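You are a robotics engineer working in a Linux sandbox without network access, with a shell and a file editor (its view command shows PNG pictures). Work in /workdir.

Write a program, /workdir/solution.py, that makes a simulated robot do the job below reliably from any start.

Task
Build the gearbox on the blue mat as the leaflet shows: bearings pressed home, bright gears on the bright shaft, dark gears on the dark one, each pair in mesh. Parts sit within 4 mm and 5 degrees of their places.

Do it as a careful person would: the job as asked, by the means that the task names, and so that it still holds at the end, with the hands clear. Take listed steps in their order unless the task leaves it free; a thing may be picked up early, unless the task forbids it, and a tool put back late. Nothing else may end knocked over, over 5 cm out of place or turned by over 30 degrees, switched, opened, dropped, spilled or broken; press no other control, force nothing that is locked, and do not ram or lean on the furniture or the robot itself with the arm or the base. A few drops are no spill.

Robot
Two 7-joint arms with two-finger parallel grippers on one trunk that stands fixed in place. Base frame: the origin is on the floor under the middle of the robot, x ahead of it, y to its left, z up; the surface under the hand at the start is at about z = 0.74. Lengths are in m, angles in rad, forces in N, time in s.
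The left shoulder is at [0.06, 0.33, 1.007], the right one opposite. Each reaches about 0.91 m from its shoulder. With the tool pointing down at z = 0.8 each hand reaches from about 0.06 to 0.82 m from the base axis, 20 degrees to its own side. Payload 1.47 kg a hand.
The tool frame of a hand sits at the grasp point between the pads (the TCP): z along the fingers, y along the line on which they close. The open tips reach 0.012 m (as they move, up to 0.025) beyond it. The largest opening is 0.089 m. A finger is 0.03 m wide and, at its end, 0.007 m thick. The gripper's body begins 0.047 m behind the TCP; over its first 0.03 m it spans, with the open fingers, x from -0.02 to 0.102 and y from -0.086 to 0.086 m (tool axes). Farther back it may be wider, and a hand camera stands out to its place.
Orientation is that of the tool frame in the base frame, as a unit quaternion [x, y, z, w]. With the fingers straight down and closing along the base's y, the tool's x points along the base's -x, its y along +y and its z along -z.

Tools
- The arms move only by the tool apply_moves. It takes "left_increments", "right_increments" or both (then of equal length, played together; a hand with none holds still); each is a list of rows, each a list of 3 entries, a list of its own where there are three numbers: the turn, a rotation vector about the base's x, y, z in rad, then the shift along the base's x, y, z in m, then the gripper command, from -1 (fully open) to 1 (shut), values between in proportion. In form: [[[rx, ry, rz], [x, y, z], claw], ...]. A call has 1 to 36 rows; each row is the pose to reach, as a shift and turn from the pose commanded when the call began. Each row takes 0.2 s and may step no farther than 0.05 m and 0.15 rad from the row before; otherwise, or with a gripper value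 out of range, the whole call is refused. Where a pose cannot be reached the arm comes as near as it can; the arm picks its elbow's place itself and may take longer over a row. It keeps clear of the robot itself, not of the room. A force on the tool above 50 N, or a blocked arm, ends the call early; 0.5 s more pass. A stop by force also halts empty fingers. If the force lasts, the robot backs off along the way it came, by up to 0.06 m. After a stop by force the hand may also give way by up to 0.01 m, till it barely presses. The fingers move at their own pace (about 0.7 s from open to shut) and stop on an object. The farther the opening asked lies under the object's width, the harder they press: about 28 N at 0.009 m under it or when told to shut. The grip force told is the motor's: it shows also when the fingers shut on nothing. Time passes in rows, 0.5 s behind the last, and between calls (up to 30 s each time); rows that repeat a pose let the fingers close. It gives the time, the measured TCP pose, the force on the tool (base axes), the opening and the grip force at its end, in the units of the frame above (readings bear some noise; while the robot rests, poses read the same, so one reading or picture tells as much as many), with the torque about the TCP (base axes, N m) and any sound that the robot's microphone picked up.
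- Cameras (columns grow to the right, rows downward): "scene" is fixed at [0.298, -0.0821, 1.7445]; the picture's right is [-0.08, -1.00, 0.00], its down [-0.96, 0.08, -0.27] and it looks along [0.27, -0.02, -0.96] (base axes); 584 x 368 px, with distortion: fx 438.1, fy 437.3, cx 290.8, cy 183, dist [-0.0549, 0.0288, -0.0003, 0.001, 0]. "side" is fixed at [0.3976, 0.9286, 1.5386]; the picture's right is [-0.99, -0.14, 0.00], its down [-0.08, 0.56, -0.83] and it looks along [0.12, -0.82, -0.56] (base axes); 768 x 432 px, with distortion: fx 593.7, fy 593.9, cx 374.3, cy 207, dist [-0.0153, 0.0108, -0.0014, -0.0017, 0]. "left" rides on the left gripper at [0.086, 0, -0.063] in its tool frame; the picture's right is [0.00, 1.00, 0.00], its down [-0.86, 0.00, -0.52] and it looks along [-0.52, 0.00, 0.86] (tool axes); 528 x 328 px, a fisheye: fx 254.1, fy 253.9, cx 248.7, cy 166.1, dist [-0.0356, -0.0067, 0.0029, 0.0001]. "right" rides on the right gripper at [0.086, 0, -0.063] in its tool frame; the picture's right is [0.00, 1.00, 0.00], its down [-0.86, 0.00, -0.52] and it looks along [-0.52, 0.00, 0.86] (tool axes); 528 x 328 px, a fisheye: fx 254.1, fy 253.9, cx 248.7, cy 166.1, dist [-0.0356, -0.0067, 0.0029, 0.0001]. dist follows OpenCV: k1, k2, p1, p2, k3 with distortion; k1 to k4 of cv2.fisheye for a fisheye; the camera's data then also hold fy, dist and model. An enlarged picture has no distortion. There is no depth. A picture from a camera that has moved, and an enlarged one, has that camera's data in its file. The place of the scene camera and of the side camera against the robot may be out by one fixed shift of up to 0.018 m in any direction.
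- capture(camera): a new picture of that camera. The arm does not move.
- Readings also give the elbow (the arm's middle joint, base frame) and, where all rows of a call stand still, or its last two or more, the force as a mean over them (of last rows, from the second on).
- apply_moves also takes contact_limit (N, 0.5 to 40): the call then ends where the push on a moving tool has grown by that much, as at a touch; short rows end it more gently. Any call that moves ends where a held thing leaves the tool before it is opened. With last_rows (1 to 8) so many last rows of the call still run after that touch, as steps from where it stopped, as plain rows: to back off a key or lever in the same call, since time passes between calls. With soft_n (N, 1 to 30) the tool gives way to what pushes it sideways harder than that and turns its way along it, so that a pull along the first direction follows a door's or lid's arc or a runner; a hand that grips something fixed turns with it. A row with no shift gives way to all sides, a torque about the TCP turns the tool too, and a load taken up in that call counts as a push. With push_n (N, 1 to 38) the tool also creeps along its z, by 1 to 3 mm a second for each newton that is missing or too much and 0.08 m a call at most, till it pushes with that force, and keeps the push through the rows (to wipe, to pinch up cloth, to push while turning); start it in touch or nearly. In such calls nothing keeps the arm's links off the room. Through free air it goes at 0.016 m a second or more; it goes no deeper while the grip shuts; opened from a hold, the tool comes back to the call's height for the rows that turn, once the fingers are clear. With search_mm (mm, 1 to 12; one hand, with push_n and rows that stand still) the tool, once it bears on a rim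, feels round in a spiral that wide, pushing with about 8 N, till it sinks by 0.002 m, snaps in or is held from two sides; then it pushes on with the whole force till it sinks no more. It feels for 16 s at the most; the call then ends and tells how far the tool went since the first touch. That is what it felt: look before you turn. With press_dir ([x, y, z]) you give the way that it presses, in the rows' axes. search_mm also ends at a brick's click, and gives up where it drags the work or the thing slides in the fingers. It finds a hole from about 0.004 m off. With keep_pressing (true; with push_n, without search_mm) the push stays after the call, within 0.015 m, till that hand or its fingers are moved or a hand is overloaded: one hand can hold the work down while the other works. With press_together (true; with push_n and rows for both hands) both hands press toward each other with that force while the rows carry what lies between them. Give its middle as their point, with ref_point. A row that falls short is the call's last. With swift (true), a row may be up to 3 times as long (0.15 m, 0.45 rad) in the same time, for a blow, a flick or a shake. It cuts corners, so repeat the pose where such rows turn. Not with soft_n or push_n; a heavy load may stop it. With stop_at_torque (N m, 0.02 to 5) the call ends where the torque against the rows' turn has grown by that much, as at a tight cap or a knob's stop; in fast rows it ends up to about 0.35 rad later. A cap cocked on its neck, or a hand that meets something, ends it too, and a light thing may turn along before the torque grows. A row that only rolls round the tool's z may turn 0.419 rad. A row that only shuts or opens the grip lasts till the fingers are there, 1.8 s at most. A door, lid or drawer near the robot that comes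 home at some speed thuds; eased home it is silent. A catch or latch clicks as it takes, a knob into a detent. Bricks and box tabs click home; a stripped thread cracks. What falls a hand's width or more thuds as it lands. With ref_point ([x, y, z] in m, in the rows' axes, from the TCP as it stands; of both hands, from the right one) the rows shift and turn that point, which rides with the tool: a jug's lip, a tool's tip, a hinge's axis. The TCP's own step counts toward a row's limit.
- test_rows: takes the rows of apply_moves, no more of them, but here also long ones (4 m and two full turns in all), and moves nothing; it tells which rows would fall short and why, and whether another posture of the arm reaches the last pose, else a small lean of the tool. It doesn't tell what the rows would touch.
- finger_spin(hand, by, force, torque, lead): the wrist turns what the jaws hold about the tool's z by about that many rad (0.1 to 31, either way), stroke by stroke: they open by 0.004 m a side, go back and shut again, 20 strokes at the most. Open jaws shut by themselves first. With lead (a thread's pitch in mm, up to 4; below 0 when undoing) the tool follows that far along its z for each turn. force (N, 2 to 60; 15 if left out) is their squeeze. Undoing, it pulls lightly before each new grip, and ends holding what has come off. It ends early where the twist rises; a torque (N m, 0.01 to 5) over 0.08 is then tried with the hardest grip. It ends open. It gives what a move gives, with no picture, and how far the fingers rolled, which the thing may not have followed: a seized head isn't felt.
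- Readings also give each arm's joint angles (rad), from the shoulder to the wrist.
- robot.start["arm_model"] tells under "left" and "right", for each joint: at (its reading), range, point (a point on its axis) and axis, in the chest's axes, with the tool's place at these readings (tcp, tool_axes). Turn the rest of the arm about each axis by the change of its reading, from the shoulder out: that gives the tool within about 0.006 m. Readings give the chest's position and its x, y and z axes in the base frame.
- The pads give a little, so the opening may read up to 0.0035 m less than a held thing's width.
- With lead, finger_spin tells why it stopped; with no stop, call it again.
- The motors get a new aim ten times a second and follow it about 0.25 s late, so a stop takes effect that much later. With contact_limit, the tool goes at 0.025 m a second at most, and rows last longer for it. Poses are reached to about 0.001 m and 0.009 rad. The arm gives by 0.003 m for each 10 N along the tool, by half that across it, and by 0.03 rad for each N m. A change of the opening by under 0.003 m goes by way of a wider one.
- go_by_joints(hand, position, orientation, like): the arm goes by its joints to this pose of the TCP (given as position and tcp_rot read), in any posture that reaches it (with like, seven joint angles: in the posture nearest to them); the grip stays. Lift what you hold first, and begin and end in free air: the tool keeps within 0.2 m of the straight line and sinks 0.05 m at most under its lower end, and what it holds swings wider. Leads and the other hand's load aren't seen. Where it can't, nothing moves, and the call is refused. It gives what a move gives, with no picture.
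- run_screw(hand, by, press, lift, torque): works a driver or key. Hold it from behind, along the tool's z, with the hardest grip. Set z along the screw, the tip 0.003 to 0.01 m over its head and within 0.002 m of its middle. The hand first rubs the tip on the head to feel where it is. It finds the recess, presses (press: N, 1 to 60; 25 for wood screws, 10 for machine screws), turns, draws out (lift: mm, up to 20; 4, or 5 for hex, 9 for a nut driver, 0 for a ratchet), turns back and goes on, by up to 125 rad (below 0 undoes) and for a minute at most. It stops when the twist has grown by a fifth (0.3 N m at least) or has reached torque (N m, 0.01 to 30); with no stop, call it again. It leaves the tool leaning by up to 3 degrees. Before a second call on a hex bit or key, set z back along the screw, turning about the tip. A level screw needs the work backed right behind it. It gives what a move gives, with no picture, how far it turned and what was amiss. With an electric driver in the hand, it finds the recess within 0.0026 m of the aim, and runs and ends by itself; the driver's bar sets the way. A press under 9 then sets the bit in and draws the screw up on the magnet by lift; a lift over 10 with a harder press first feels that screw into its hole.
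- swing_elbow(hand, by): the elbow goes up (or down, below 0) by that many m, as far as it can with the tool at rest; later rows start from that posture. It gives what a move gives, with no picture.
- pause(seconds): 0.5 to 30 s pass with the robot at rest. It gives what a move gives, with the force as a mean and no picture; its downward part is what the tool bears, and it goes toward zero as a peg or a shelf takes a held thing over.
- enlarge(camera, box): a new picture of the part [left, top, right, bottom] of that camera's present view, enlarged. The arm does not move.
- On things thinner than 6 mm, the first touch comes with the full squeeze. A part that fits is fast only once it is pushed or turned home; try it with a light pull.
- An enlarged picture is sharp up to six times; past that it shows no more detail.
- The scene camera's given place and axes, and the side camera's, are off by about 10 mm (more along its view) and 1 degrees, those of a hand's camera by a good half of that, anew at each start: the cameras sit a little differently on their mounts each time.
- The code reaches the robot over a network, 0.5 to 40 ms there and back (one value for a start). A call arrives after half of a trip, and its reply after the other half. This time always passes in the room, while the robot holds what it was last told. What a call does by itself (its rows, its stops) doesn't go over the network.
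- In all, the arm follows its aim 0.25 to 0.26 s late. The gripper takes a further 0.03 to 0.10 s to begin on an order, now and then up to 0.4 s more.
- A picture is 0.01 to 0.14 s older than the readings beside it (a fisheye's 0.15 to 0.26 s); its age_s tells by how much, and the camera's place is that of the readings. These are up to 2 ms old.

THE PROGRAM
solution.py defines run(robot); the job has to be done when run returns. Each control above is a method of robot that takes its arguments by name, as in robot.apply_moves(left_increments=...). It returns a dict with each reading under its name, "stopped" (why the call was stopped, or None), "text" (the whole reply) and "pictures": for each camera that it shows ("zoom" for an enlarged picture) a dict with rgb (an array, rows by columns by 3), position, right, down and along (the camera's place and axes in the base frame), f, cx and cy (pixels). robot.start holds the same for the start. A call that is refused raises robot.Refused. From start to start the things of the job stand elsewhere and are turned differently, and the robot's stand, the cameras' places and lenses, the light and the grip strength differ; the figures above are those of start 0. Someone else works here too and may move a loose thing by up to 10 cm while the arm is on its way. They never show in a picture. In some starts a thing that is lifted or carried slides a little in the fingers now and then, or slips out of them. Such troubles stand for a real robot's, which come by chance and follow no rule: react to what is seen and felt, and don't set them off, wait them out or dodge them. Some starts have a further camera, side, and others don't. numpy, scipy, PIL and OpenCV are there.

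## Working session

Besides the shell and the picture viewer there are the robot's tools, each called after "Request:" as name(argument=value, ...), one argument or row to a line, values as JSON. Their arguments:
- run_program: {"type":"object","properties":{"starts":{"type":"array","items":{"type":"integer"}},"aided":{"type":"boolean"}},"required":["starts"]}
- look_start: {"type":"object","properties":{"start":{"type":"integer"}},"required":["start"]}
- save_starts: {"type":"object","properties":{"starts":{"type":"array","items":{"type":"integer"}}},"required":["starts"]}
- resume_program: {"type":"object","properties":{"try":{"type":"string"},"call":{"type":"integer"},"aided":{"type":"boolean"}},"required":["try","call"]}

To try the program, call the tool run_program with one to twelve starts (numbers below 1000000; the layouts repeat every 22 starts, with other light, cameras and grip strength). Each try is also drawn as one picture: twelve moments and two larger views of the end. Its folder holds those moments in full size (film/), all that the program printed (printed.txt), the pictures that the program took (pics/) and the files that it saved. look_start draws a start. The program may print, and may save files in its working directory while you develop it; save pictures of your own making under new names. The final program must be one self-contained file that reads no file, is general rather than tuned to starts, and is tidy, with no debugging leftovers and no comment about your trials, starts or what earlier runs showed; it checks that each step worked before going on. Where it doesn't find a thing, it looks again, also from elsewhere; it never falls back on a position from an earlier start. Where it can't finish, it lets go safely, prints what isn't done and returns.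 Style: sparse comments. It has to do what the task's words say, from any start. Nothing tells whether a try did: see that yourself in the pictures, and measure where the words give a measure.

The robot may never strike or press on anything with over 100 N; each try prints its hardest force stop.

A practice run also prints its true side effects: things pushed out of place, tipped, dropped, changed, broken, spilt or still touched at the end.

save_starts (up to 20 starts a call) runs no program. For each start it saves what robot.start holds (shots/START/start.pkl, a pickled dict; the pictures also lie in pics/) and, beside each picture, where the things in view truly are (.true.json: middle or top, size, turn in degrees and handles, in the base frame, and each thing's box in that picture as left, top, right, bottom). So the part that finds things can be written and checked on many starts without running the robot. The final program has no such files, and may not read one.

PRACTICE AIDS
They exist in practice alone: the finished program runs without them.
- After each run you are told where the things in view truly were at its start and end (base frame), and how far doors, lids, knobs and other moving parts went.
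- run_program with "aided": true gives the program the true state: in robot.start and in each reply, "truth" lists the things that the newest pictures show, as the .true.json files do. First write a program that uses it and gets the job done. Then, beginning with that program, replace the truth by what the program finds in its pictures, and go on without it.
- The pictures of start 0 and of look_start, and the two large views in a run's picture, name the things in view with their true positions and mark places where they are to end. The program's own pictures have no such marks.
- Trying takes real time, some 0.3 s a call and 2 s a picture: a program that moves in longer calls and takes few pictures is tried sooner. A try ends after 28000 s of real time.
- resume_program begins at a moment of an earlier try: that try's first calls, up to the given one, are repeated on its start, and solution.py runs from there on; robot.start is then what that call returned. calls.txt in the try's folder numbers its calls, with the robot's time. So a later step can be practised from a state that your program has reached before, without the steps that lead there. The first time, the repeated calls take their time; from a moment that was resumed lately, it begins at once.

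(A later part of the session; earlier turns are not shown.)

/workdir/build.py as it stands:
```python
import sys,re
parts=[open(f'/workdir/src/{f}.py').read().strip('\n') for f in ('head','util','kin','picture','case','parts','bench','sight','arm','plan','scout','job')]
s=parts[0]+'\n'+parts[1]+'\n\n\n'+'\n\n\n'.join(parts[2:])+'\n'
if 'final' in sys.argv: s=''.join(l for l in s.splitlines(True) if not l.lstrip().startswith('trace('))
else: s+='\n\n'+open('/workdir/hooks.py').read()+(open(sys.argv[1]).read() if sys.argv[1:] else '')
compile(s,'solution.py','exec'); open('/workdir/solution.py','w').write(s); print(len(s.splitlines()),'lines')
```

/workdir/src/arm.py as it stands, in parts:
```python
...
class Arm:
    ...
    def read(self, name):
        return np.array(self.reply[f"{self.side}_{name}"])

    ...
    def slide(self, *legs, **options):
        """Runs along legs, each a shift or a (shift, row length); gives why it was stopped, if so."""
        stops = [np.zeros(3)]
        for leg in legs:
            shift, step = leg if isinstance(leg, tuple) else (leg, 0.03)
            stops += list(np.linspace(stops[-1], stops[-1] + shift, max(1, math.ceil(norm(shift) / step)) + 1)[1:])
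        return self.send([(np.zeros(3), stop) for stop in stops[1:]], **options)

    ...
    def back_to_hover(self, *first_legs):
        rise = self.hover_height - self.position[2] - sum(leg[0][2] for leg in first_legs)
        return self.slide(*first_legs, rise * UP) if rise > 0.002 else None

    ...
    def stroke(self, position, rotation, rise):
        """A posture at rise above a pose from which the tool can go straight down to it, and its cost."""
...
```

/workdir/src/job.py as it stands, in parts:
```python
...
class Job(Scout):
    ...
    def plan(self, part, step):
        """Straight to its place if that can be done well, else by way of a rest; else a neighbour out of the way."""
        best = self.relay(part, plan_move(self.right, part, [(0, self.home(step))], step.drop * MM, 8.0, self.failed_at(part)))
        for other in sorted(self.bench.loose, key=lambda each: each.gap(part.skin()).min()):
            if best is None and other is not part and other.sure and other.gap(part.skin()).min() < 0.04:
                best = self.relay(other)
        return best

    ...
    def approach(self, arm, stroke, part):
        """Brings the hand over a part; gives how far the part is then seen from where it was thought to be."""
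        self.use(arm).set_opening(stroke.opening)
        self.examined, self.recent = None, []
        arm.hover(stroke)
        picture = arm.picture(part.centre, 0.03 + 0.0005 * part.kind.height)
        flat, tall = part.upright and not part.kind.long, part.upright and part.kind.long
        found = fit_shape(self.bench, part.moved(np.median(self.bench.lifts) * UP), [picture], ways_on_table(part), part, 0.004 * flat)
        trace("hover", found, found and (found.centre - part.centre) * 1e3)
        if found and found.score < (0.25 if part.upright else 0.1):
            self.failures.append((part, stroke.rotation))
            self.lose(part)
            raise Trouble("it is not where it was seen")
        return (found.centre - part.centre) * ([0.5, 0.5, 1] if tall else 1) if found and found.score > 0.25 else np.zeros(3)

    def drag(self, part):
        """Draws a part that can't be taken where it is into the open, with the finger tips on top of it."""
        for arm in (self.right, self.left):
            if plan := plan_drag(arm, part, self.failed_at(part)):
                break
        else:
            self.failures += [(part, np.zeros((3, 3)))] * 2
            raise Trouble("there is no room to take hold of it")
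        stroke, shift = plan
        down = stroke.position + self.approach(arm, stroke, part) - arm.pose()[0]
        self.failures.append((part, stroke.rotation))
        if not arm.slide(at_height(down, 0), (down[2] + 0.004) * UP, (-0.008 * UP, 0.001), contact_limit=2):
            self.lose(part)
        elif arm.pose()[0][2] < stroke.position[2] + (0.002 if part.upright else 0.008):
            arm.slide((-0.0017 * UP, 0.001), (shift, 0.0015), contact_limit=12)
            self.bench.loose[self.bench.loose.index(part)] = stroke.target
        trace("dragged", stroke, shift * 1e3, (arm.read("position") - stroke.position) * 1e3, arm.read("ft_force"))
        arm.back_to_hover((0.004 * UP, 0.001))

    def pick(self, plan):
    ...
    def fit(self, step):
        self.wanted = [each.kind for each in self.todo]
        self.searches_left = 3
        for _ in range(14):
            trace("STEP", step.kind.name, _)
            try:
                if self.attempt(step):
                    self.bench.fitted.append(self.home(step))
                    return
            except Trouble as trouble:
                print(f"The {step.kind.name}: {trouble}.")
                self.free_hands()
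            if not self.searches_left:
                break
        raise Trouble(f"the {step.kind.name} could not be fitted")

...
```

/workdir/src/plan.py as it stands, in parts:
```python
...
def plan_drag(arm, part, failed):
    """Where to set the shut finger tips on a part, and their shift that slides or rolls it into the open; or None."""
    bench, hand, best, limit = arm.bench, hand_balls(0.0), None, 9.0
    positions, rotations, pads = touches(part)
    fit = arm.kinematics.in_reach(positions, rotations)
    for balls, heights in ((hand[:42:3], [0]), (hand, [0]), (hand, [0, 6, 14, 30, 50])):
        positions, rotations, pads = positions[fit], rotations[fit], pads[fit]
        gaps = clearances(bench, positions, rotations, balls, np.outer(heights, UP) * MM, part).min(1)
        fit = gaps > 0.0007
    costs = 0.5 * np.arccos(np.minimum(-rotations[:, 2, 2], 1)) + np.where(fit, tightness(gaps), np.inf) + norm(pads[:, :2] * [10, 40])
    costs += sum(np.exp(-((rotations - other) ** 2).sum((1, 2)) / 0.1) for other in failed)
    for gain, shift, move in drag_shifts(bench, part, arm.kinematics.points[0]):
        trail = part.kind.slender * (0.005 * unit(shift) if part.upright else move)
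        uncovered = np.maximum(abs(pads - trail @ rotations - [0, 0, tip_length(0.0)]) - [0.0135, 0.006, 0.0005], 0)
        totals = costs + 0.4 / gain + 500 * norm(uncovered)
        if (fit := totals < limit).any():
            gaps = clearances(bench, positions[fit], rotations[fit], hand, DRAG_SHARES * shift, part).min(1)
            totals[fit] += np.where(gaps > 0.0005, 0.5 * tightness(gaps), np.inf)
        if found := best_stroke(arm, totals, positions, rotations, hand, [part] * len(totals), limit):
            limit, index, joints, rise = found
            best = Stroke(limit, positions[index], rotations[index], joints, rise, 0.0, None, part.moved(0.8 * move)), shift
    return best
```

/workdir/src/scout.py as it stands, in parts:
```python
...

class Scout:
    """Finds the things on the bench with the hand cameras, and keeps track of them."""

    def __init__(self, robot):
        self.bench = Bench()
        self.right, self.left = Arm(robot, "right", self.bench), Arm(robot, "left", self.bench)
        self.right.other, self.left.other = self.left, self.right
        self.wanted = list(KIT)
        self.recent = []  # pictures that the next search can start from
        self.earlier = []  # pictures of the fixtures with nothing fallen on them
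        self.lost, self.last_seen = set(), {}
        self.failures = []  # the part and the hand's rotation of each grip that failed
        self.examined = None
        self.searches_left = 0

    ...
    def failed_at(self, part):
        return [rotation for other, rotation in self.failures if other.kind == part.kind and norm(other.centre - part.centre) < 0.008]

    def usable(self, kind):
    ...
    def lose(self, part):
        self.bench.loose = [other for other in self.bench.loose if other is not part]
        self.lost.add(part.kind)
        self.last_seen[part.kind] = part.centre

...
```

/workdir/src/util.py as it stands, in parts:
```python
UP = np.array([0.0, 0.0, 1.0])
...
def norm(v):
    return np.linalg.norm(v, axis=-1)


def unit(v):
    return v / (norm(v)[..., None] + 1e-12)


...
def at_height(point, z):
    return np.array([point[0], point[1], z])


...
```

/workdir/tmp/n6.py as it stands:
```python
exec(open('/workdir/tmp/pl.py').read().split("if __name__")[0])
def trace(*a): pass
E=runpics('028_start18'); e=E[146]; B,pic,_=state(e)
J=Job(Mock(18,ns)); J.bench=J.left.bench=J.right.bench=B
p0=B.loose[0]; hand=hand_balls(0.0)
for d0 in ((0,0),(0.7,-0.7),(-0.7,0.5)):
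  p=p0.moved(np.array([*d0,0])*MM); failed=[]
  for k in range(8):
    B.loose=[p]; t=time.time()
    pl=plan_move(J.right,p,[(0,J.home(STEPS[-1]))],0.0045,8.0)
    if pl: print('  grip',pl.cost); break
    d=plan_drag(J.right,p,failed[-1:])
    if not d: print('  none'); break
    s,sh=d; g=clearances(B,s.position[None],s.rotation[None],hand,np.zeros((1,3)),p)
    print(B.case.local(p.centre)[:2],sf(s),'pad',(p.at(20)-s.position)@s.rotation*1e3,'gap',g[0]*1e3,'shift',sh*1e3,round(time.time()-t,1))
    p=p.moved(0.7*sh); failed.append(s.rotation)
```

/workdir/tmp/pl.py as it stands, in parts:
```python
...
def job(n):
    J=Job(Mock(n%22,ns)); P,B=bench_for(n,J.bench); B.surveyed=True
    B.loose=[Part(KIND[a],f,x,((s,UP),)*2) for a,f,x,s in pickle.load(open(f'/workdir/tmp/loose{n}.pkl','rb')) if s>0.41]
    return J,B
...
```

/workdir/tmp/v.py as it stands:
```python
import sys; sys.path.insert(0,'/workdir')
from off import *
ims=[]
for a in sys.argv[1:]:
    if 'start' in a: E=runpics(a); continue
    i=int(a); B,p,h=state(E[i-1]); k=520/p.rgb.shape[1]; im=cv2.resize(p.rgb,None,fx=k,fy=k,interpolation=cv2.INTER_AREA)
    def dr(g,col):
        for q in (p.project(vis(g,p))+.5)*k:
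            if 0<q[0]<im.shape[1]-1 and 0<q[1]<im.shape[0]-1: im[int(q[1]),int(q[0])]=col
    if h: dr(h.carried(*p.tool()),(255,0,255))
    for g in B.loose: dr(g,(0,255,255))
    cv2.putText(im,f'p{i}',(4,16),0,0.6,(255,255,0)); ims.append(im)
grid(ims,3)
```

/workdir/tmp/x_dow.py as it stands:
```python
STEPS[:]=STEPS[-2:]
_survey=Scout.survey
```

```bash
cd /workdir; for s in 40 62; do echo == $s; grep -v " loose \| search " runs/032_start$s/log.txt | sed -n '4,200p' | cut -c1-200; done
```

```text
== 40
93s #43 p18 combed byellow@[ 718.9 -172.9  746. ] s0.44x4
110s #49 p21 examined byellow@[ 718.9 -172.9  746. ] s0.44x4 -> byellow@[ 718.3 -173.2  746. ] s0.82x3 byellow@[ 718.3 -173.2  746. ] s0.82x3
110s #49 p21 STEP dowel 0
112s #51 p22 plan dowel@[660.5 -97.9 750. ] s0.68x4 None
117s #53 p23 hover dowel@[660.5 -98.3 750. ] s0.89x1 [-0.03 -0.42  0.  ]
124s #55 p23 dragged [c2.3 yaw4.28 p-0.00 o0 d0.0] [8. 0. 0.] [ 7.5  -1.23  0.67] [-0.1 -0.4  3.3]
125s #56 p23 STEP dowel 1
127s #58 p24 plan dowel@[ 697.9 -236.3  750. ] s0.56x6 right c0.0 [c0.0 yaw3.27 p-0.00 o20 d0.0] [c0.0 yaw3.27 p-0.00 o14 d0.0] held[ 0.  0. 36.] p0.00 out[0. 0.] to [ 562. -105.  785.] t0.00
130s #61 p25 hover dowel@[ 698.7 -236.3  750. ] s0.74x1 [ 0.82 -0.02  0.  ]
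130s #61 p25 joints [-0.01  0.    0.02 -0.   -0.02  0.    0.01] [ 0.13  0.82  0.02  1.4  -0.02  0.92  0.02]
134s #63 p25 gripped 10.00 10.00 [0.7 0.  0.2] [ 0.13  0.82  0.02  1.4  -0.02  0.92  0.02]
134s #64 p26 held [-0.42  0.    0.76] look 0.50 [-0.44 -0.06 -0.6 ] 0.22
142s #72 p27 load 0.50 0.50 0.50 [ 0.19  0.04 -0.23] -0.45
144s #74 p28 case offset [ 0.28  0.12  0.57 -0.55] 117 0.97
147s #75 p28 lowered False 0.00 [ 2.02 -2.36 -0.2 ] [ 0.14 -0.99  1.11]
149s #78 p29 case offset [ 0.7  -0.13  0.52  1.12] 96 0.83
149s #78 p29 above dowel@[ 562.5 -105.2  795.2] s0.57x1 [ 0.07 -0.07  0.13]
149s #78 p29 STEP dowel 0
159s #86 p33 examined dowel@[662.4 -97.7 750. ] s0.70x5 -> dowel@[662.4 -97.7 750. ] s0.70x3 dowel@[662.6 -97.9 750. ] s0.71x3
159s #86 p33 plan dowel@[662.6 -97.9 750. ] s0.71x3 None
166s #89 p34 hover None None
173s #91 p34 dragged [c1.7 yaw1.05 p-0.00 o0 d0.0] [8. 0. 0.] [ 8.33  0.63 -0.13] [-1.4 -0.1  4.8]
174s #92 p34 STEP dowel 1
185s #100 p38 examined dowel@[669.6 -97.6 750. ] s0.75x4 -> dowel@[669.4 -97.5 750. ] s0.76x3 dowel@[669.4 -97.5 750. ] s0.77x3
185s #100 p38 plan dowel@[669.4 -97.5 750. ] s0.77x3 None
194s #102 p39 hover dowel@[669.5 -97.3 750.6] s0.87x1 [0.07 0.27 0.52]
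200s #104 p39 dragged [c0.8 yaw4.54 p-0.00 o0 d0.0] [8. 0. 0.] [ 9.29 -0.52  0.87] [-0.9  0.1  4.4]
202s #105 p39 STEP dowel 2
209s #113 p43 examined dowel@[671.9 -97.8 750. ] s0.77x4 -> dowel@[671.9 -97.4 750. ] s0.69x3 dowel@[671.9 -97.4 750. ] s0.69x3
209s #113 p43 plan dowel@[671.9 -97.4 750. ] s0.69x3 None
220s #115 p44 hover None None
227s #117 p44 dragged [c0.7 yaw1.57 p-0.00 o0 d0.0] [8. 0. 0.] [ 9.1  -0.39  0.37] [-1.  -0.6  4.2]
228s #118 p44 STEP dowel 3
237s #126 p48 examined dowel@[677.4 -96.8 750. ] s0.73x4 -> dowel@[677.5 -96.3 750. ] s0.83x3 dowel@[677.5 -96.3 750. ] s0.83x3
237s #126 p48 plan dowel@[677.5 -96.3 750. ] s0.83x3 right c1.5 [c1.5 yaw4.45 p-0.00 o20 d0.0] [c0.0 yaw4.45 p-0.00 o14 d0.0] held[ 0.  0. 39.] p0.00 out[0. 0.] to [ 659. -229.  785.] t0.00
241s #129 p49 hover dowel@[677.5 -96.  750.6] s0.86x1 [-0.06  0.38  0.52]
241s #129 p49 joints [-0.01  0.    0.02 -0.   -0.01 -0.    0.01] [ 0.35  0.87  0.02  1.3  -0.01  0.97 -0.94]
245s #131 p49 gripped 10.10 10.00 [-2.4  2.   0.1] [ 0.35  0.87  0.02  1.3  -0.02  0.97 -0.94]
245s #132 p50   truth hollow dowel [-0.84  0.86  1.7 ] tilt 1
245s #132 p50 held [-0.67  0.    1.14] look 0.53 [ 0.53  0.05 -0.56] -0.07
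247s #133 p50   > apply_moves stopped in row 6 (right hand): the force on the tool passed its limit at 50 N (the readings are from after the []
247s #133 p50 PRINT The dowel: it slipped in the fingers.
249s #136 p51 load 0.53 0.44 0.46 [-0.1  -0.1   0.24] 0.31
249s #136 p51 replanned [c0.0 yaw4.45 p-0.00 o14 d0.0] dowel@[ 498.5 -107.8  750. ]
255s #143 p52 load 0.53 0.47 0.47 [-0.02 -0.02  0.09] 0.27
259s #144 p52 lowered True 2.54 [-0.75  0.31 -0.3 ] [ 0.37 -0.43 -0.04]
262s #146 p52 STEP dowel 4
263s #148 p53 plan dowel@[ 498.6 -107.1  750. ] s0.54x3 right c0.0 [c0.0 yaw3.80 p-0.00 o20 d0.0] [c0.0 yaw3.80 p-0.00 o14 d0.0] held[ 0.  0. 36.] p0.00 out[0. 0.] to [ 659. -229.  785.] t0.00
266s #151 p54 hover dowel@[ 498.5 -107.4  750.6] s0.69x1 [-0.07 -0.28  0.52]
266s #151 p54 joints [-0.01  0.    0.01 -0.   -0.01  0.    0.01] [ 0.46  0.38  0.01  2.16 -0.01  0.61 -0.18]
270s #153 p54 gripped 9.40 10.00 [-1.   0.8 -0.4] [ 0.46  0.38  0.01  2.15 -0.01  0.61 -0.17]
270s #154 p55 held [-0.92  0.   -1.08] look 0.62 [ 0.56  0.05 -0.46] -0.01
277s #161 p56 load 0.62 0.58 0.61 [ 0.11 -0.06  0.01] -0.07
279s #163 p57 case offset [-0.63  0.07  0.67 -1.18] 92 0.89
282s #164 p57 lowered True 10.28 [ 0.58  0.07 -0.  ] [ 0.46 -1.24 -1.13]
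282s #166 p58 load 0.62 0.57 0.57 [ 0.69 -0.   -0.69] -0.30
282s #167 p59 case offset [-0.44 -0.06  0.43 -0.68] 82 0.85
285s #168 p59 lowered True 0.74 [-0.48  0.13  0.4 ] [ 0.55 -0.73 -0.35]
288s #171 p60 case offset [-0.33 -0.03  0.25  0.09] 72 0.70
288s #171 p60 above dowel@[ 659.3 -229.   795.4] s0.59x1 [0.03 0.21 0.34]
288s #171 p60 PRINT The gearbox is built.
290s #172 p60 END real 287.54 cpu 54.01 MB 363
== 62
87s #36 p15 STEP dowel 0
90s #38 p16 plan dowel@[661.  -97.8 750.2] s0.74x3 None
97s #40 p17 hover dowel@[660.6 -98.4 750.2] s0.85x1 [-0.37 -0.63  0.  ]
103s #42 p17 dragged [c2.3 yaw4.28 p-0.00 o0 d0.0] [8. 0. 0.] [ 8.22 -1.71  1.04] [-0.1 -1.1  4. ]
105s #43 p17 STEP dowel 1
106s #45 p18 plan dowel@[ 697.8 -236.2  750.2] s0.70x6 right c0.0 [c0.0 yaw3.27 p-0.00 o20 d0.0] [c0.0 yaw3.27 p-0.00 o14 d0.0] held[ 0.  0. 36.] p0.00 out[0. 0.] to [ 563. -105.  785.] t0.00
110s #48 p19 hover dowel@[ 698.3 -236.3  750.2] s0.74x1 [ 0.47 -0.11  0.  ]
110s #48 p19 joints [-0.02 -0.    0.02  0.   -0.01 -0.    0.  ] [ 0.13  0.81  0.02  1.41 -0.02  0.91  0.02]
115s #50 p19 gripped 9.80 10.00 [0.  0.  0.7] [ 0.13  0.82  0.02  1.41 -0.02  0.92  0.02]
115s #51 p20 held [-0.1   0.    0.44] look 0.59 [-0.28 -0.16 -0.62] -0.38
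125s #59 p21 load 0.59 0.49 0.53 [-0.25  0.04  0.15] -0.16
127s #61 p22 case offset [0.04 0.32 0.39 0.36] 135 0.95
129s #62 p22 lowered True 9.04 [ 0.05  0.41 -1.1 ] [-0.25 -1.62 -0.06]
130s #64 p23 load 0.59 0.39 0.45 [-0.06  0.05  0.04] 0.32
130s #66 p25 slipped dowel@[ 567.9 -104.8  811. ]ax[-0.2  -0.03  0.98] s0.55x1 0.32 [ 3.58 -0.34 -2.09] 12.45
130s #67 p26 case offset [0.11 0.05 0.33 0.3 ] 125 0.96
134s #68 p26 lowered True 9.11 [ 0.93  0.63 -0.  ] [ 0.55 -0.69 -0.08]
134s #70 p27 load 0.59 0.43 0.45 [-0.26  0.04  0.26] 0.17
134s #71 p28 case offset [0.12 0.03 0.31 0.34] 124 0.97
136s #72 p28 lowered True 9.70 [-0.35  0.36  0.2 ] [ 0.34 -0.7  -0.15]
137s #74 p29 load 0.59 0.41 0.45 [-0.16  0.06  0.15] 0.33
137s #76 p31 slipped dowel@[ 566.6 -104.   810.1]ax[-0.2  -0.03  0.98] s0.54x1 0.41 [ 5.07  0.29 -3.53] 12.60
137s #77 p32 case offset [-0.01  0.02  0.63  0.48] 127 0.96
141s #78 p32 lowered True 8.85 [-0.3   0.77 -0.3 ] [-0.06 -0.88 -0.12]
141s #80 p33 load 0.59 0.43 0.45 [-0.23  0.04  0.23] 0.14
141s #81 p34 case offset [-0.01  0.08  0.44  0.31] 120 0.97
144s #82 p34 lowered True 5.30 [ 0.11 -0.09  0.  ] [-0.57 -1.08  0.12]
146s #83 p34 lowered False 0.00 [ 2.68 -2.68 -1.58] [-0.77 -1.18  1.83]
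149s #86 p35 case offset [0.15 0.08 0.29 1.39] 99 0.82
149s #86 p35 above dowel@[ 562.7 -105.3  795.4] s0.55x1 [ 0.05 -0.22  0.27]
149s #86 p35 STEP dowel 0
170s #100 p42 examined dowel@[660.3 -97.9 750.2] s0.70x3 -> dowel@[660.5 -98.  750.2] s0.65x3 dowel@[660.2 -98.1 749.8] s0.73x3
170s #100 p42 plan dowel@[660.2 -98.1 749.8] s0.73x3 None
176s #103 p43 hover None None
182s #105 p43 dragged [c2.6 yaw1.05 p-0.00 o0 d0.0] [8. 0. 0.] [ 9.02 -0.54 -0.12] [ 1.  -0.2  2.9]
184s #106 p43 STEP dowel 1
195s #112 p46 examined dowel@[666.6 -98.1 749.8] s0.73x3 -> dowel@[667.9 -98.3 749.8] s0.00x3 None
213s #124 p52 examined dowel@[658.2 -98.2 750.2] s0.73x3 -> dowel@[658.1 -98.5 750.2] s0.76x3 dowel@[658.1 -98.5 750.2] s0.76x3
213s #124 p52 plan dowel@[658.1 -98.5 750.2] s0.76x3 None
218s #126 p53 hover None None
225s #128 p53 dragged [c4.9 yaw1.13 p-0.00 o0 d0.0] [8. 0. 0.] [ 8.68 -0.65 -0.76] [ 0.7 -0.4  2.1]
227s #129 p53 STEP dowel 2
251s #143 p60 examined dowel@[658.  -98.4 750.2] s0.82x3 -> dowel@[658.2 -98.3 750.2] s0.75x3 dowel@[658.2 -98.3 750.2] s0.75x3
251s #143 p60 plan dowel@[658.2 -98.3 750.2] s0.75x3 None
260s #145 p61 hover dowel@[658.  -98.8 750.5] s0.84x1 [-0.12 -0.48  0.33]
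266s #147 p61 dragged [c5.1 yaw4.19 p-0.00 o0 d0.0] [8. 0. 0.] [ 8.5  -0.78 -0.86] [ 0.5 -0.4  2.2]
268s #148 p61 STEP dowel 3
276s #154 p64 combed dowel~@[636.6 -64.  774.5]ax[ 0.98 -0.19  0.1 ] s0.09x3
276s #154 p64 combed
276s #154 p64 combed
296s #156 p65 combed dowel@[ 562.5 -104.7  795.9]ax[ 0.03 -0.09  1.  ] s0.30x3
303s #158 p66 combed dowel@[ 562.7 -104.7  795.8]ax[ 0.01 -0.09  1.  ] s0.30x4 dowel@[560.  -61.1 785.5]ax[ 0.01 -0.25  0.97] s-0.03x3
314s #161 p67 combed
322s #164 p68 combed
330s #166 p69 combed
335s #168 p70 combed
339s #170 p71 combed
348s #174 p73 combed
348s #174 p73 combed
372s #176 p74 combed
380s #178 p75 combed dowel@[ 549.8 -152.8  786.2]ax[ 0.32 -0.48  0.82] s0.03x4
389s #180 p76 combed
397s #183 p77 combed
404s #186 p78 combed
409s #188 p79 combed dowel@[ 727.8 -300.6  837.9]ax[0.03 0.09 1.  ] s0.37x2
416s #190 p80 combed dowel~@[ 574.3 -141.1  760.6]ax[ 0.85 -0.34  0.39] s0.66x1
426s #196 p83 examined dowel~@[ 574.3 -141.1  760.6]ax[ 0.85 -0.34  0.39] s0.66x1 -> None None
428s #198 p84 combed
436s #201 p85 combed dowel~@[624.9 249.4 741.1]ax[-0.01 -1.    0.  ] s0.19x2
459s #208 p88 examined dowel~@[624.9 249.4 741.1]ax[-0.01 -1.    0.  ] s0.19x2 -> dowel~@[624.6 251.1 741.1]ax[ 0.12 -0.99  0.  ] s0.05x3 dowel~@[618.9 250.9 745.2]ax[-0.02  1.    0.  ] s0.07x3
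462s #210 p89 combed
470s #212 p90 PRINT The dowel: it was not found.
470s #212 p90 STEP dowel 4
474s #214 p91 plan dowel@[659.3 -98.1 750.2] s0.70x4 None
479s #216 p92 hover None None
486s #218 p92 dragged [c2.7 yaw1.05 p-0.00 o0 d0.0] [8. 0. 0.] [ 8.11 -0.02 -0.46] [ 0.2 -0.3  3.9]
488s #219 p92 STEP dowel 5
511s #233 p99 examined dowel@[658.8 -97.7 750.2] s0.79x3 -> dowel@[658.8 -97.7 750.2] s0.77x3 dowel@[658.8 -97.8 750.2] s0.76x3
511s #233 p99 plan dowel@[658.8 -97.7 750.2] s0.77x3 None
520s #235 p100 hover dowel@[658.8 -97.9 750.5] s0.85x1 [-0.   -0.2   0.33]
526s #237 p100 dragged [c3.0 yaw4.19 p-0.00 o0 d0.0] [8. 0. 0.] [ 9.23 -1.08  0.64] [-0.2 -1.4  4.2]
528s #238 p100 STEP dowel 6
550s #252 p107 examined dowel@[658.6 -97.2 750.2] s0.79x3 -> dowel@[658.9 -97.  750.2] s0.81x3 dowel@[658.9 -97.  750.2] s0.81x3
550s #252 p107 plan dowel@[658.9 -97.  750.2] s0.81x3 None
558s #254 p108 hover dowel@[658.7 -97.2 750.5] s0.80x1 [-0.14 -0.19  0.33]
564s #256 p108 dragged [c4.0 yaw3.49 p-0.00 o0 d0.0] [8. 0. 0.] [ 7.6  -0.87 -0.16] [-0.2  0.9  3.4]
566s #257 p108 STEP dowel 7
576s #265 p112 examined dowel@[665.7 -96.1 750.2] s0.81x4 -> dowel@[665.7 -96.3 750.2] s0.80x3 dowel@[665.7 -96.3 750.2] s0.80x3
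576s #265 p112 plan dowel@[665.7 -96.3 750.2] s0.80x3 None
583s #267 p113 hover dowel@[665.9 -95.6 750.5] s0.62x1 [0.13 0.69 0.33]
590s #269 p113 dragged [c1.7 yaw0.87 p-0.00 o0 d0.0] [ 7.73 -2.07  0.  ] [ 7.61 -1.61  0.24] [-0.1  0.7  4.3]
592s #270 p113 STEP dowel 8
602s #278 p117 examined dowel@[669.6 -97.1 750.2] s0.77x4 -> dowel@[669.8 -96.8 750.2] s0.75x3 dowel@[669.8 -96.8 750.2] s0.75x3
602s #278 p117 plan dowel@[669.8 -96.8 750.2] s0.75x3 None
611s #280 p118 hover dowel@[669.8 -97.1 750.5] s0.84x1 [-0.02 -0.3   0.33]
617s #282 p118 dragged [c0.9 yaw4.62 p-0.00 o0 d0.0] [8. 0. 0.] [ 9.39 -0.78  0.74] [-1.4 -0.7  3.7]
619s #283 p118 STEP dowel 9
631s #295 p124 examined dowel@[670.3 -96.2 750.2] s0.78x3 -> dowel@[670.1 -96.6 750.2] s0.81x3 dowel@[670.1 -96.6 750.2] s0.82x3
631s #295 p124 plan dowel@[670.1 -96.6 750.2] s0.82x3 None
644s #297 p125 hover None None
651s #299 p125 dragged [c0.8 yaw1.48 p-0.00 o0 d0.0] [8. 0. 0.] [ 8.31 -0.57  0.44] [-1.5 -0.2  4.3]
653s #300 p125 STEP dowel 10
661s #308 p129 examined dowel@[674.8 -96.1 750.2] s0.82x4 -> dowel@[674.7 -96.2 750.2] s0.83x3 dowel@[674.7 -96.2 750.2] s0.83x3
661s #308 p129 plan dowel@[674.7 -96.2 750.2] s0.83x3 right c4.5 [c4.2 yaw1.31 p0.25 o16 d0.0] [c0.3 yaw1.31 p0.25 o14 d0.0] held[14.  0. 38.] p0.25 out[0. 0.] to [ 659. -229.  785.] t0.00
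671s #311 p130 hover None None
671s #311 p130 joints [ 0.14 -0.03 -0.19  0.    0.16  0.   -0.1 ] [0.2  0.78 0.15 1.52 0.15 0.72 2.02]
676s #313 p130 gripped 10.20 10.00 [0.2 0.1 0.4] [0.2  0.78 0.15 1.52 0.17 0.72 2.01]
676s #314 p131   truth hollow dowel [ 2.36 -0.11 -0.5 ] tilt 1
676s #314 p131 held [ 1.37 -0.   -0.43] look 0.00 [-1.37  0.    0.43] -0.33
683s #321 p132 load 0.00 0.12 0.53 [ 1.43 -0.27 -0.87] 0.77
683s #321 p132 replanned [c0.3 yaw1.57 p0.27 o14 d0.0] dowel@[ 659.4 -229.4  795.2]
686s #323 p133 load 0.53 0.50 0.50 [-0.1  -0.    0.16] 0.23
688s #325 p134 case offset [-0.6   0.31  0.14  1.1 ] 166 0.76
690s #326 p134 lowered True 9.93 [-0.24  0.1  -0.87] [ 0.14 -0.58 -0.07]
691s #328 p135 load 0.53 0.55 0.61 [ 0.08  0.1  -0.08] -0.38
691s #329 p136 case offset [-0.69  0.24  0.19  0.35] 155 0.73
694s #330 p136 lowered True 10.06 [-0.03  0.2  -0.1 ] [ 0.26 -0.53 -0.26]
694s #332 p137 load 0.53 0.54 0.62 [ 0.29  0.16 -0.4 ] -0.59
694s #333 p138 case offset [-0.67  0.22  0.23  0.51] 155 0.73
697s #334 p138 lowered True 10.04 [-1.01  0.41 -0.65] [ 0.46 -0.53 -0.16]
697s #336 p139 load 0.62 0.65 0.65 [-0.01  0.01  0.01] -0.05
697s #337 p140 case offset [-0.52  0.17 -0.1   0.63] 155 0.73
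700s #338 p140 lowered True 10.57 [-0.25  0.3  -0.55] [ 0.43 -0.53 -0.27]
700s #340 p141 load 0.62 0.62 0.62 [-0.    0.01 -0.01] -0.09
700s #341 p142 case offset [-0.57  0.02  0.22  0.63] 155 0.70
703s #342 p142 lowered True 10.27 [ 0.06  0.3  -0.53] [ 0.07 -0.34 -0.28]
703s #344 p143 load 0.62 0.63 0.63 [ 0.03  0.05 -0.06] -0.29
703s #345 p144 case offset [-0.82  0.25  0.39  0.84] 152 0.75
705s #346 p144 lowered True 10.68 [-0.67 -0.5  -0.54] [ 0.45 -0.63 -0.66]
706s #348 p145 load 0.62 0.61 0.61 [ 0.03  0.03 -0.07] -0.33
706s #349 p146 case offset [-0.48  0.11  0.   -0.09] 158 0.72
708s #350 p146 lowered True 10.27 [-0.4  -0.5  -0.31] [ 0.   -0.53  0.13]
709s #352 p147 load 0.62 0.62 0.62 [-0.06  0.05  0.03] -0.20
709s #353 p148 case offset [-0.41  0.08  0.05 -0.17] 156 0.72
712s #354 p148 lowered True 10.02 [ 0.43 -0.   -0.33] [-0.1  -0.43  0.03]
712s #356 p149 load 0.62 0.61 0.62 [ 0.03  0.06 -0.09] -0.25
712s #357 p150 case offset [-0.62  0.31  0.17  0.29] 157 0.71
715s #358 p150 lowered True 10.30 [ 0.05  0.6  -0.95] [-0.19  0.37 -0.37]
715s #360 p151 load 0.62 0.63 0.64 [-0.07  0.04  0.06] -0.17
715s #361 p152 case offset [-0.59  0.41  0.19  0.65] 156 0.75
718s #362 p152 lowered False 0.00 [ 0.08  1.4  -1.99] [ 0.49 -0.95  1.11]
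720s #365 p153 case offset [-0.3  -0.05  0.06  0.12] 207 0.86
720s #365 p153 above dowel@[ 659.5 -229.4  795.9] s0.51x1 [0.17 0.04 0.75]
720s #365 p153 PRINT The gearbox is built.
724s #366 p153 END real 695.56 cpu 178.49 MB 367
```

```bash
cd /workdir; grep -n "^ *13[0-6]" runs/032_start40/calls.txt | cut -c1-600; timeout 100 python tmp/v.py 032_start40 48 49 50 51; ls runs/032_start40 runs/032_start40/film
```

```text
130:130 244.1 s apply_moves
131:131 245.0 s apply_moves
132:132 245.3 s enlarge
133:133 247.1 s apply_moves
134:134 247.8 s apply_moves
135:135 248.7 s apply_moves
136:136 249.0 s enlarge
runs/032_start40:
calls.txt
film
film.png
log.txt
pics
pics.pkl
printed.txt
solution.py

runs/032_start40/film:
00_0s.png
01_21s.png
02_38s.png
03_57s.png
04_77s.png
05_101s.png
06_124s.png
07_147s.png
08_182s.png
09_221s.png
10_259s.png
11_290s.png
```

View /workdir/tmp/m.png

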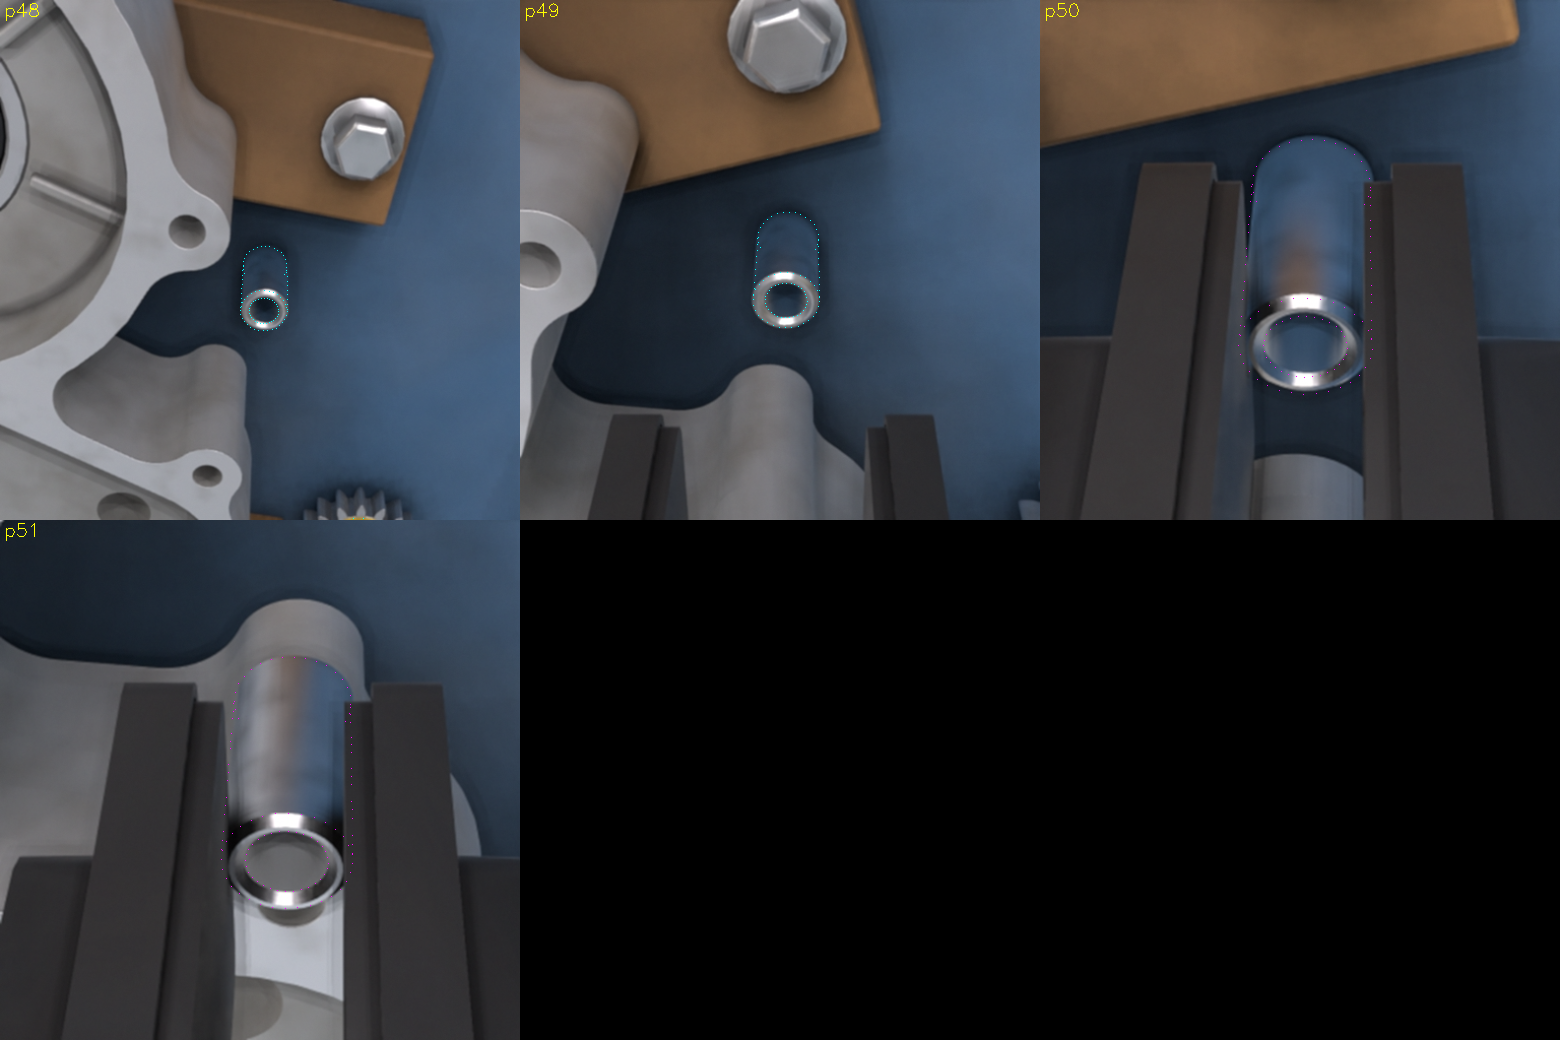

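```bash
cd /workdir; python - <<'EOF'
def sub(f,a,b):
    s=open(f).read(); assert s.count(a)==1,(f,a,s.count(a)); open(f,'w').write(s.replace(a,b))
sub('src/arm.py',"return self.slide(*first_legs, rise * UP) if rise > 0.002 else None","return self.slide(*first_legs, rise * UP, contact_limit=20) if rise > 0.002 else None")
sub('src/plan.py',"- [0.0135, 0.006, 0.0005], 0)\n        totals = costs + 0.4 / gain + 500 * norm(uncovered)",
 "- [0.013, 0.006, 0.0005], 0)\n        crosswise = abs(rotations[..., 1] @ unit(shift)) * (part.kind.slender and part.upright)\n        totals = costs + 0.4 / gain + 400 * norm(uncovered) + 3 * crosswise")
sub('src/scout.py','''        self.failures = []  # the part and the hand's rotation of each grip that failed
''','''        self.failures, self.drags = [], []  # the part and the hand's rotation of each grip that failed, and of each drag
''')
sub('src/scout.py','''        return [rotation for other, rotation in self.failures if other.kind == part.kind and norm(other.centre - part.centre) < 0.008]
''','''        return tried_at(self.failures, part)
''')
sub('src/scout.py','''class Scout:''','''def tried_at(tries, part):
    return [rotation for other, rotation in tries if other.kind == part.kind and norm(other.centre - part.centre) < 0.008]


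class Scout:''')
sub('src/job.py',"plan_drag(arm, part, self.failed_at(part))","plan_drag(arm, part, tried_at(self.drags, part)[:-1])")
sub('src/job.py','''        self.failures.append((part, stroke.rotation))
        if not arm.slide(at_height(down, 0)''','''        self.drags.append((part, stroke.rotation))
        if not arm.slide(at_height(down, 0)''')
sub('src/job.py','''contact_limit=2):
            self.lose(part)''','''contact_limit=2):
            self.failures.append((part, stroke.rotation))
            self.lose(part)''')
sub('src/job.py','''            self.bench.loose[self.bench.loose.index(part)] = stroke.target
''','''            self.bench.loose[self.bench.loose.index(part)] = stroke.target
        else:
            self.failures.append((part, stroke.rotation))
''')
sub('src/job.py',"tried_at(self.drags, part)[:-1]","tried_at(self.drags, part)[:-1] + self.failed_at(part)")
sub('src/job.py',"for _ in range(14):","for _ in range(18):")
EOF
sed -i 's/failed\[-1:\]/[]/' tmp/n6.py; sed -i 's/for d0 in ((0,0),(0.7,-0.7),(-0.7,0.5)):/for d0 in ((0,0),(-2.5,0.5),(0,1)):/' tmp/n6.py; timeout 550 python tmp/n6.py
```

```text
[57.16 31.08] [c4.9 y3.8 p-0.00 d0] pad [-11.    3.5  24.4] gap [1.25] shift [6.93 4.   0.  ] 3.3
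[62.01 33.88] [c3.0 y3.6 p-0.00 d0] pad [-9.   5.  24.4] gap [2.46] shift [8. 0. 0.] 4.4
[67.61 33.88] [c2.0 y3.5 p-0.00 d0] pad [-9.   5.  24.4] gap [3.27] shift [7.73 2.07 0.  ] 6.7
  grip 1.4657373977548847
[54.66 31.59] [c5.8 y4.2 p-0.00 d0] pad [-11.   -3.5  24.4] gap [1.62] shift [8. 0. 0.] 2.8
[60.26 31.58] [c3.5 y3.7 p-0.00 d0] pad [-9.   5.  24.4] gap [1.25] shift [6.93 4.   0.  ] 4.2
[65.11 34.38] [c2.4 y3.7 p-0.00 d0] pad [-7.   5.  24.4] gap [2.86] shift [6.93 4.   0.  ] 5.1
  grip 4.9396499266301435
[57.16 32.08] [c4.7 y4.2 p-0.00 d0] pad [-11.   -2.   24.4] gap [1.97] shift [8. 0. 0.] 3.1
[62.76 32.08] [c2.7 y4.4 p-0.00 d0] pad [-9.  -5.  24.4] gap [2.91] shift [4.   6.93 0.  ] 4.9
[65.56 36.93] [c2.5 y3.5 p-0.00 d0] pad [-9.   2.  24.4] gap [2.98] shift [8. 0. 0.] 5.2
  grip 3.8877003741472236
```

```bash
cd /workdir; sed -i 's|totals = costs + 0.4 / gain + 400 \* norm(uncovered) + 3 \* crosswise|totals = costs + 0.5 / (gain + 0.1) + 400 * norm(uncovered) + 5 * crosswise ** 2|' src/plan.py; timeout 550 python tmp/n6.py;  python build.py tmp/x_dow.py
```

```text
[57.16 31.08] [c4.5 y4.3 p-0.00 d0] pad [-9.  -2.  24.4] gap [1.16] shift [5.66 5.66 0.  ] 3.4
[61.12 35.04] [c2.8 y3.6 p-0.00 d0] pad [-9.   3.5 24.4] gap [2.44] shift [8. 0. 0.] 4.2
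[66.72 35.04] [c1.8 y3.6 p-0.00 d0] pad [-7.   5.  24.4] gap [2.98] shift [7.73 2.07 0.  ] 6.1
  grip 3.135585869815731
[54.66 31.59] [c5.4 y4.3 p-0.00 d0] pad [-11.   -5.   24.4] gap [1.75] shift [5.66 5.66 0.  ] 2.9
[58.62 35.54] [c3.5 y3.7 p-0.00 d0] pad [-9.   2.  24.4] gap [1.83] shift [8. 0. 0.] 3.8
[64.22 35.54] [c2.4 y3.6 p-0.00 d0] pad [-9.   3.5 24.4] gap [2.98] shift [8. 0. 0.] 5.0
[69.82 35.54] [c1.4 y3.5 p-0.00 d0] pad [-7.   5.  24.4] gap [3.47] shift [7.73 2.07 0.  ] 7.8
  grip 1.2315858698157316
[57.16 32.08] [c4.4 y4.2 p-0.00 d0] pad [-9.  -2.  24.4] gap [1.25] shift [5.66 5.66 0.  ] 3.5
[61.12 36.04] [c2.9 y3.7 p-0.00 d0] pad [-9.   2.  24.4] gap [2.79] shift [8. 0. 0.] 4.3
[66.72 36.04] [c1.9 y3.5 p-0.00 d0] pad [-9.   3.5 24.4] gap [3.47] shift [8. 0. 0.] 6.1
  grip 3.2877144778415675
2348 lines
```

```bash
cd /workdir; python build.py
```

```text
2346 lines
```

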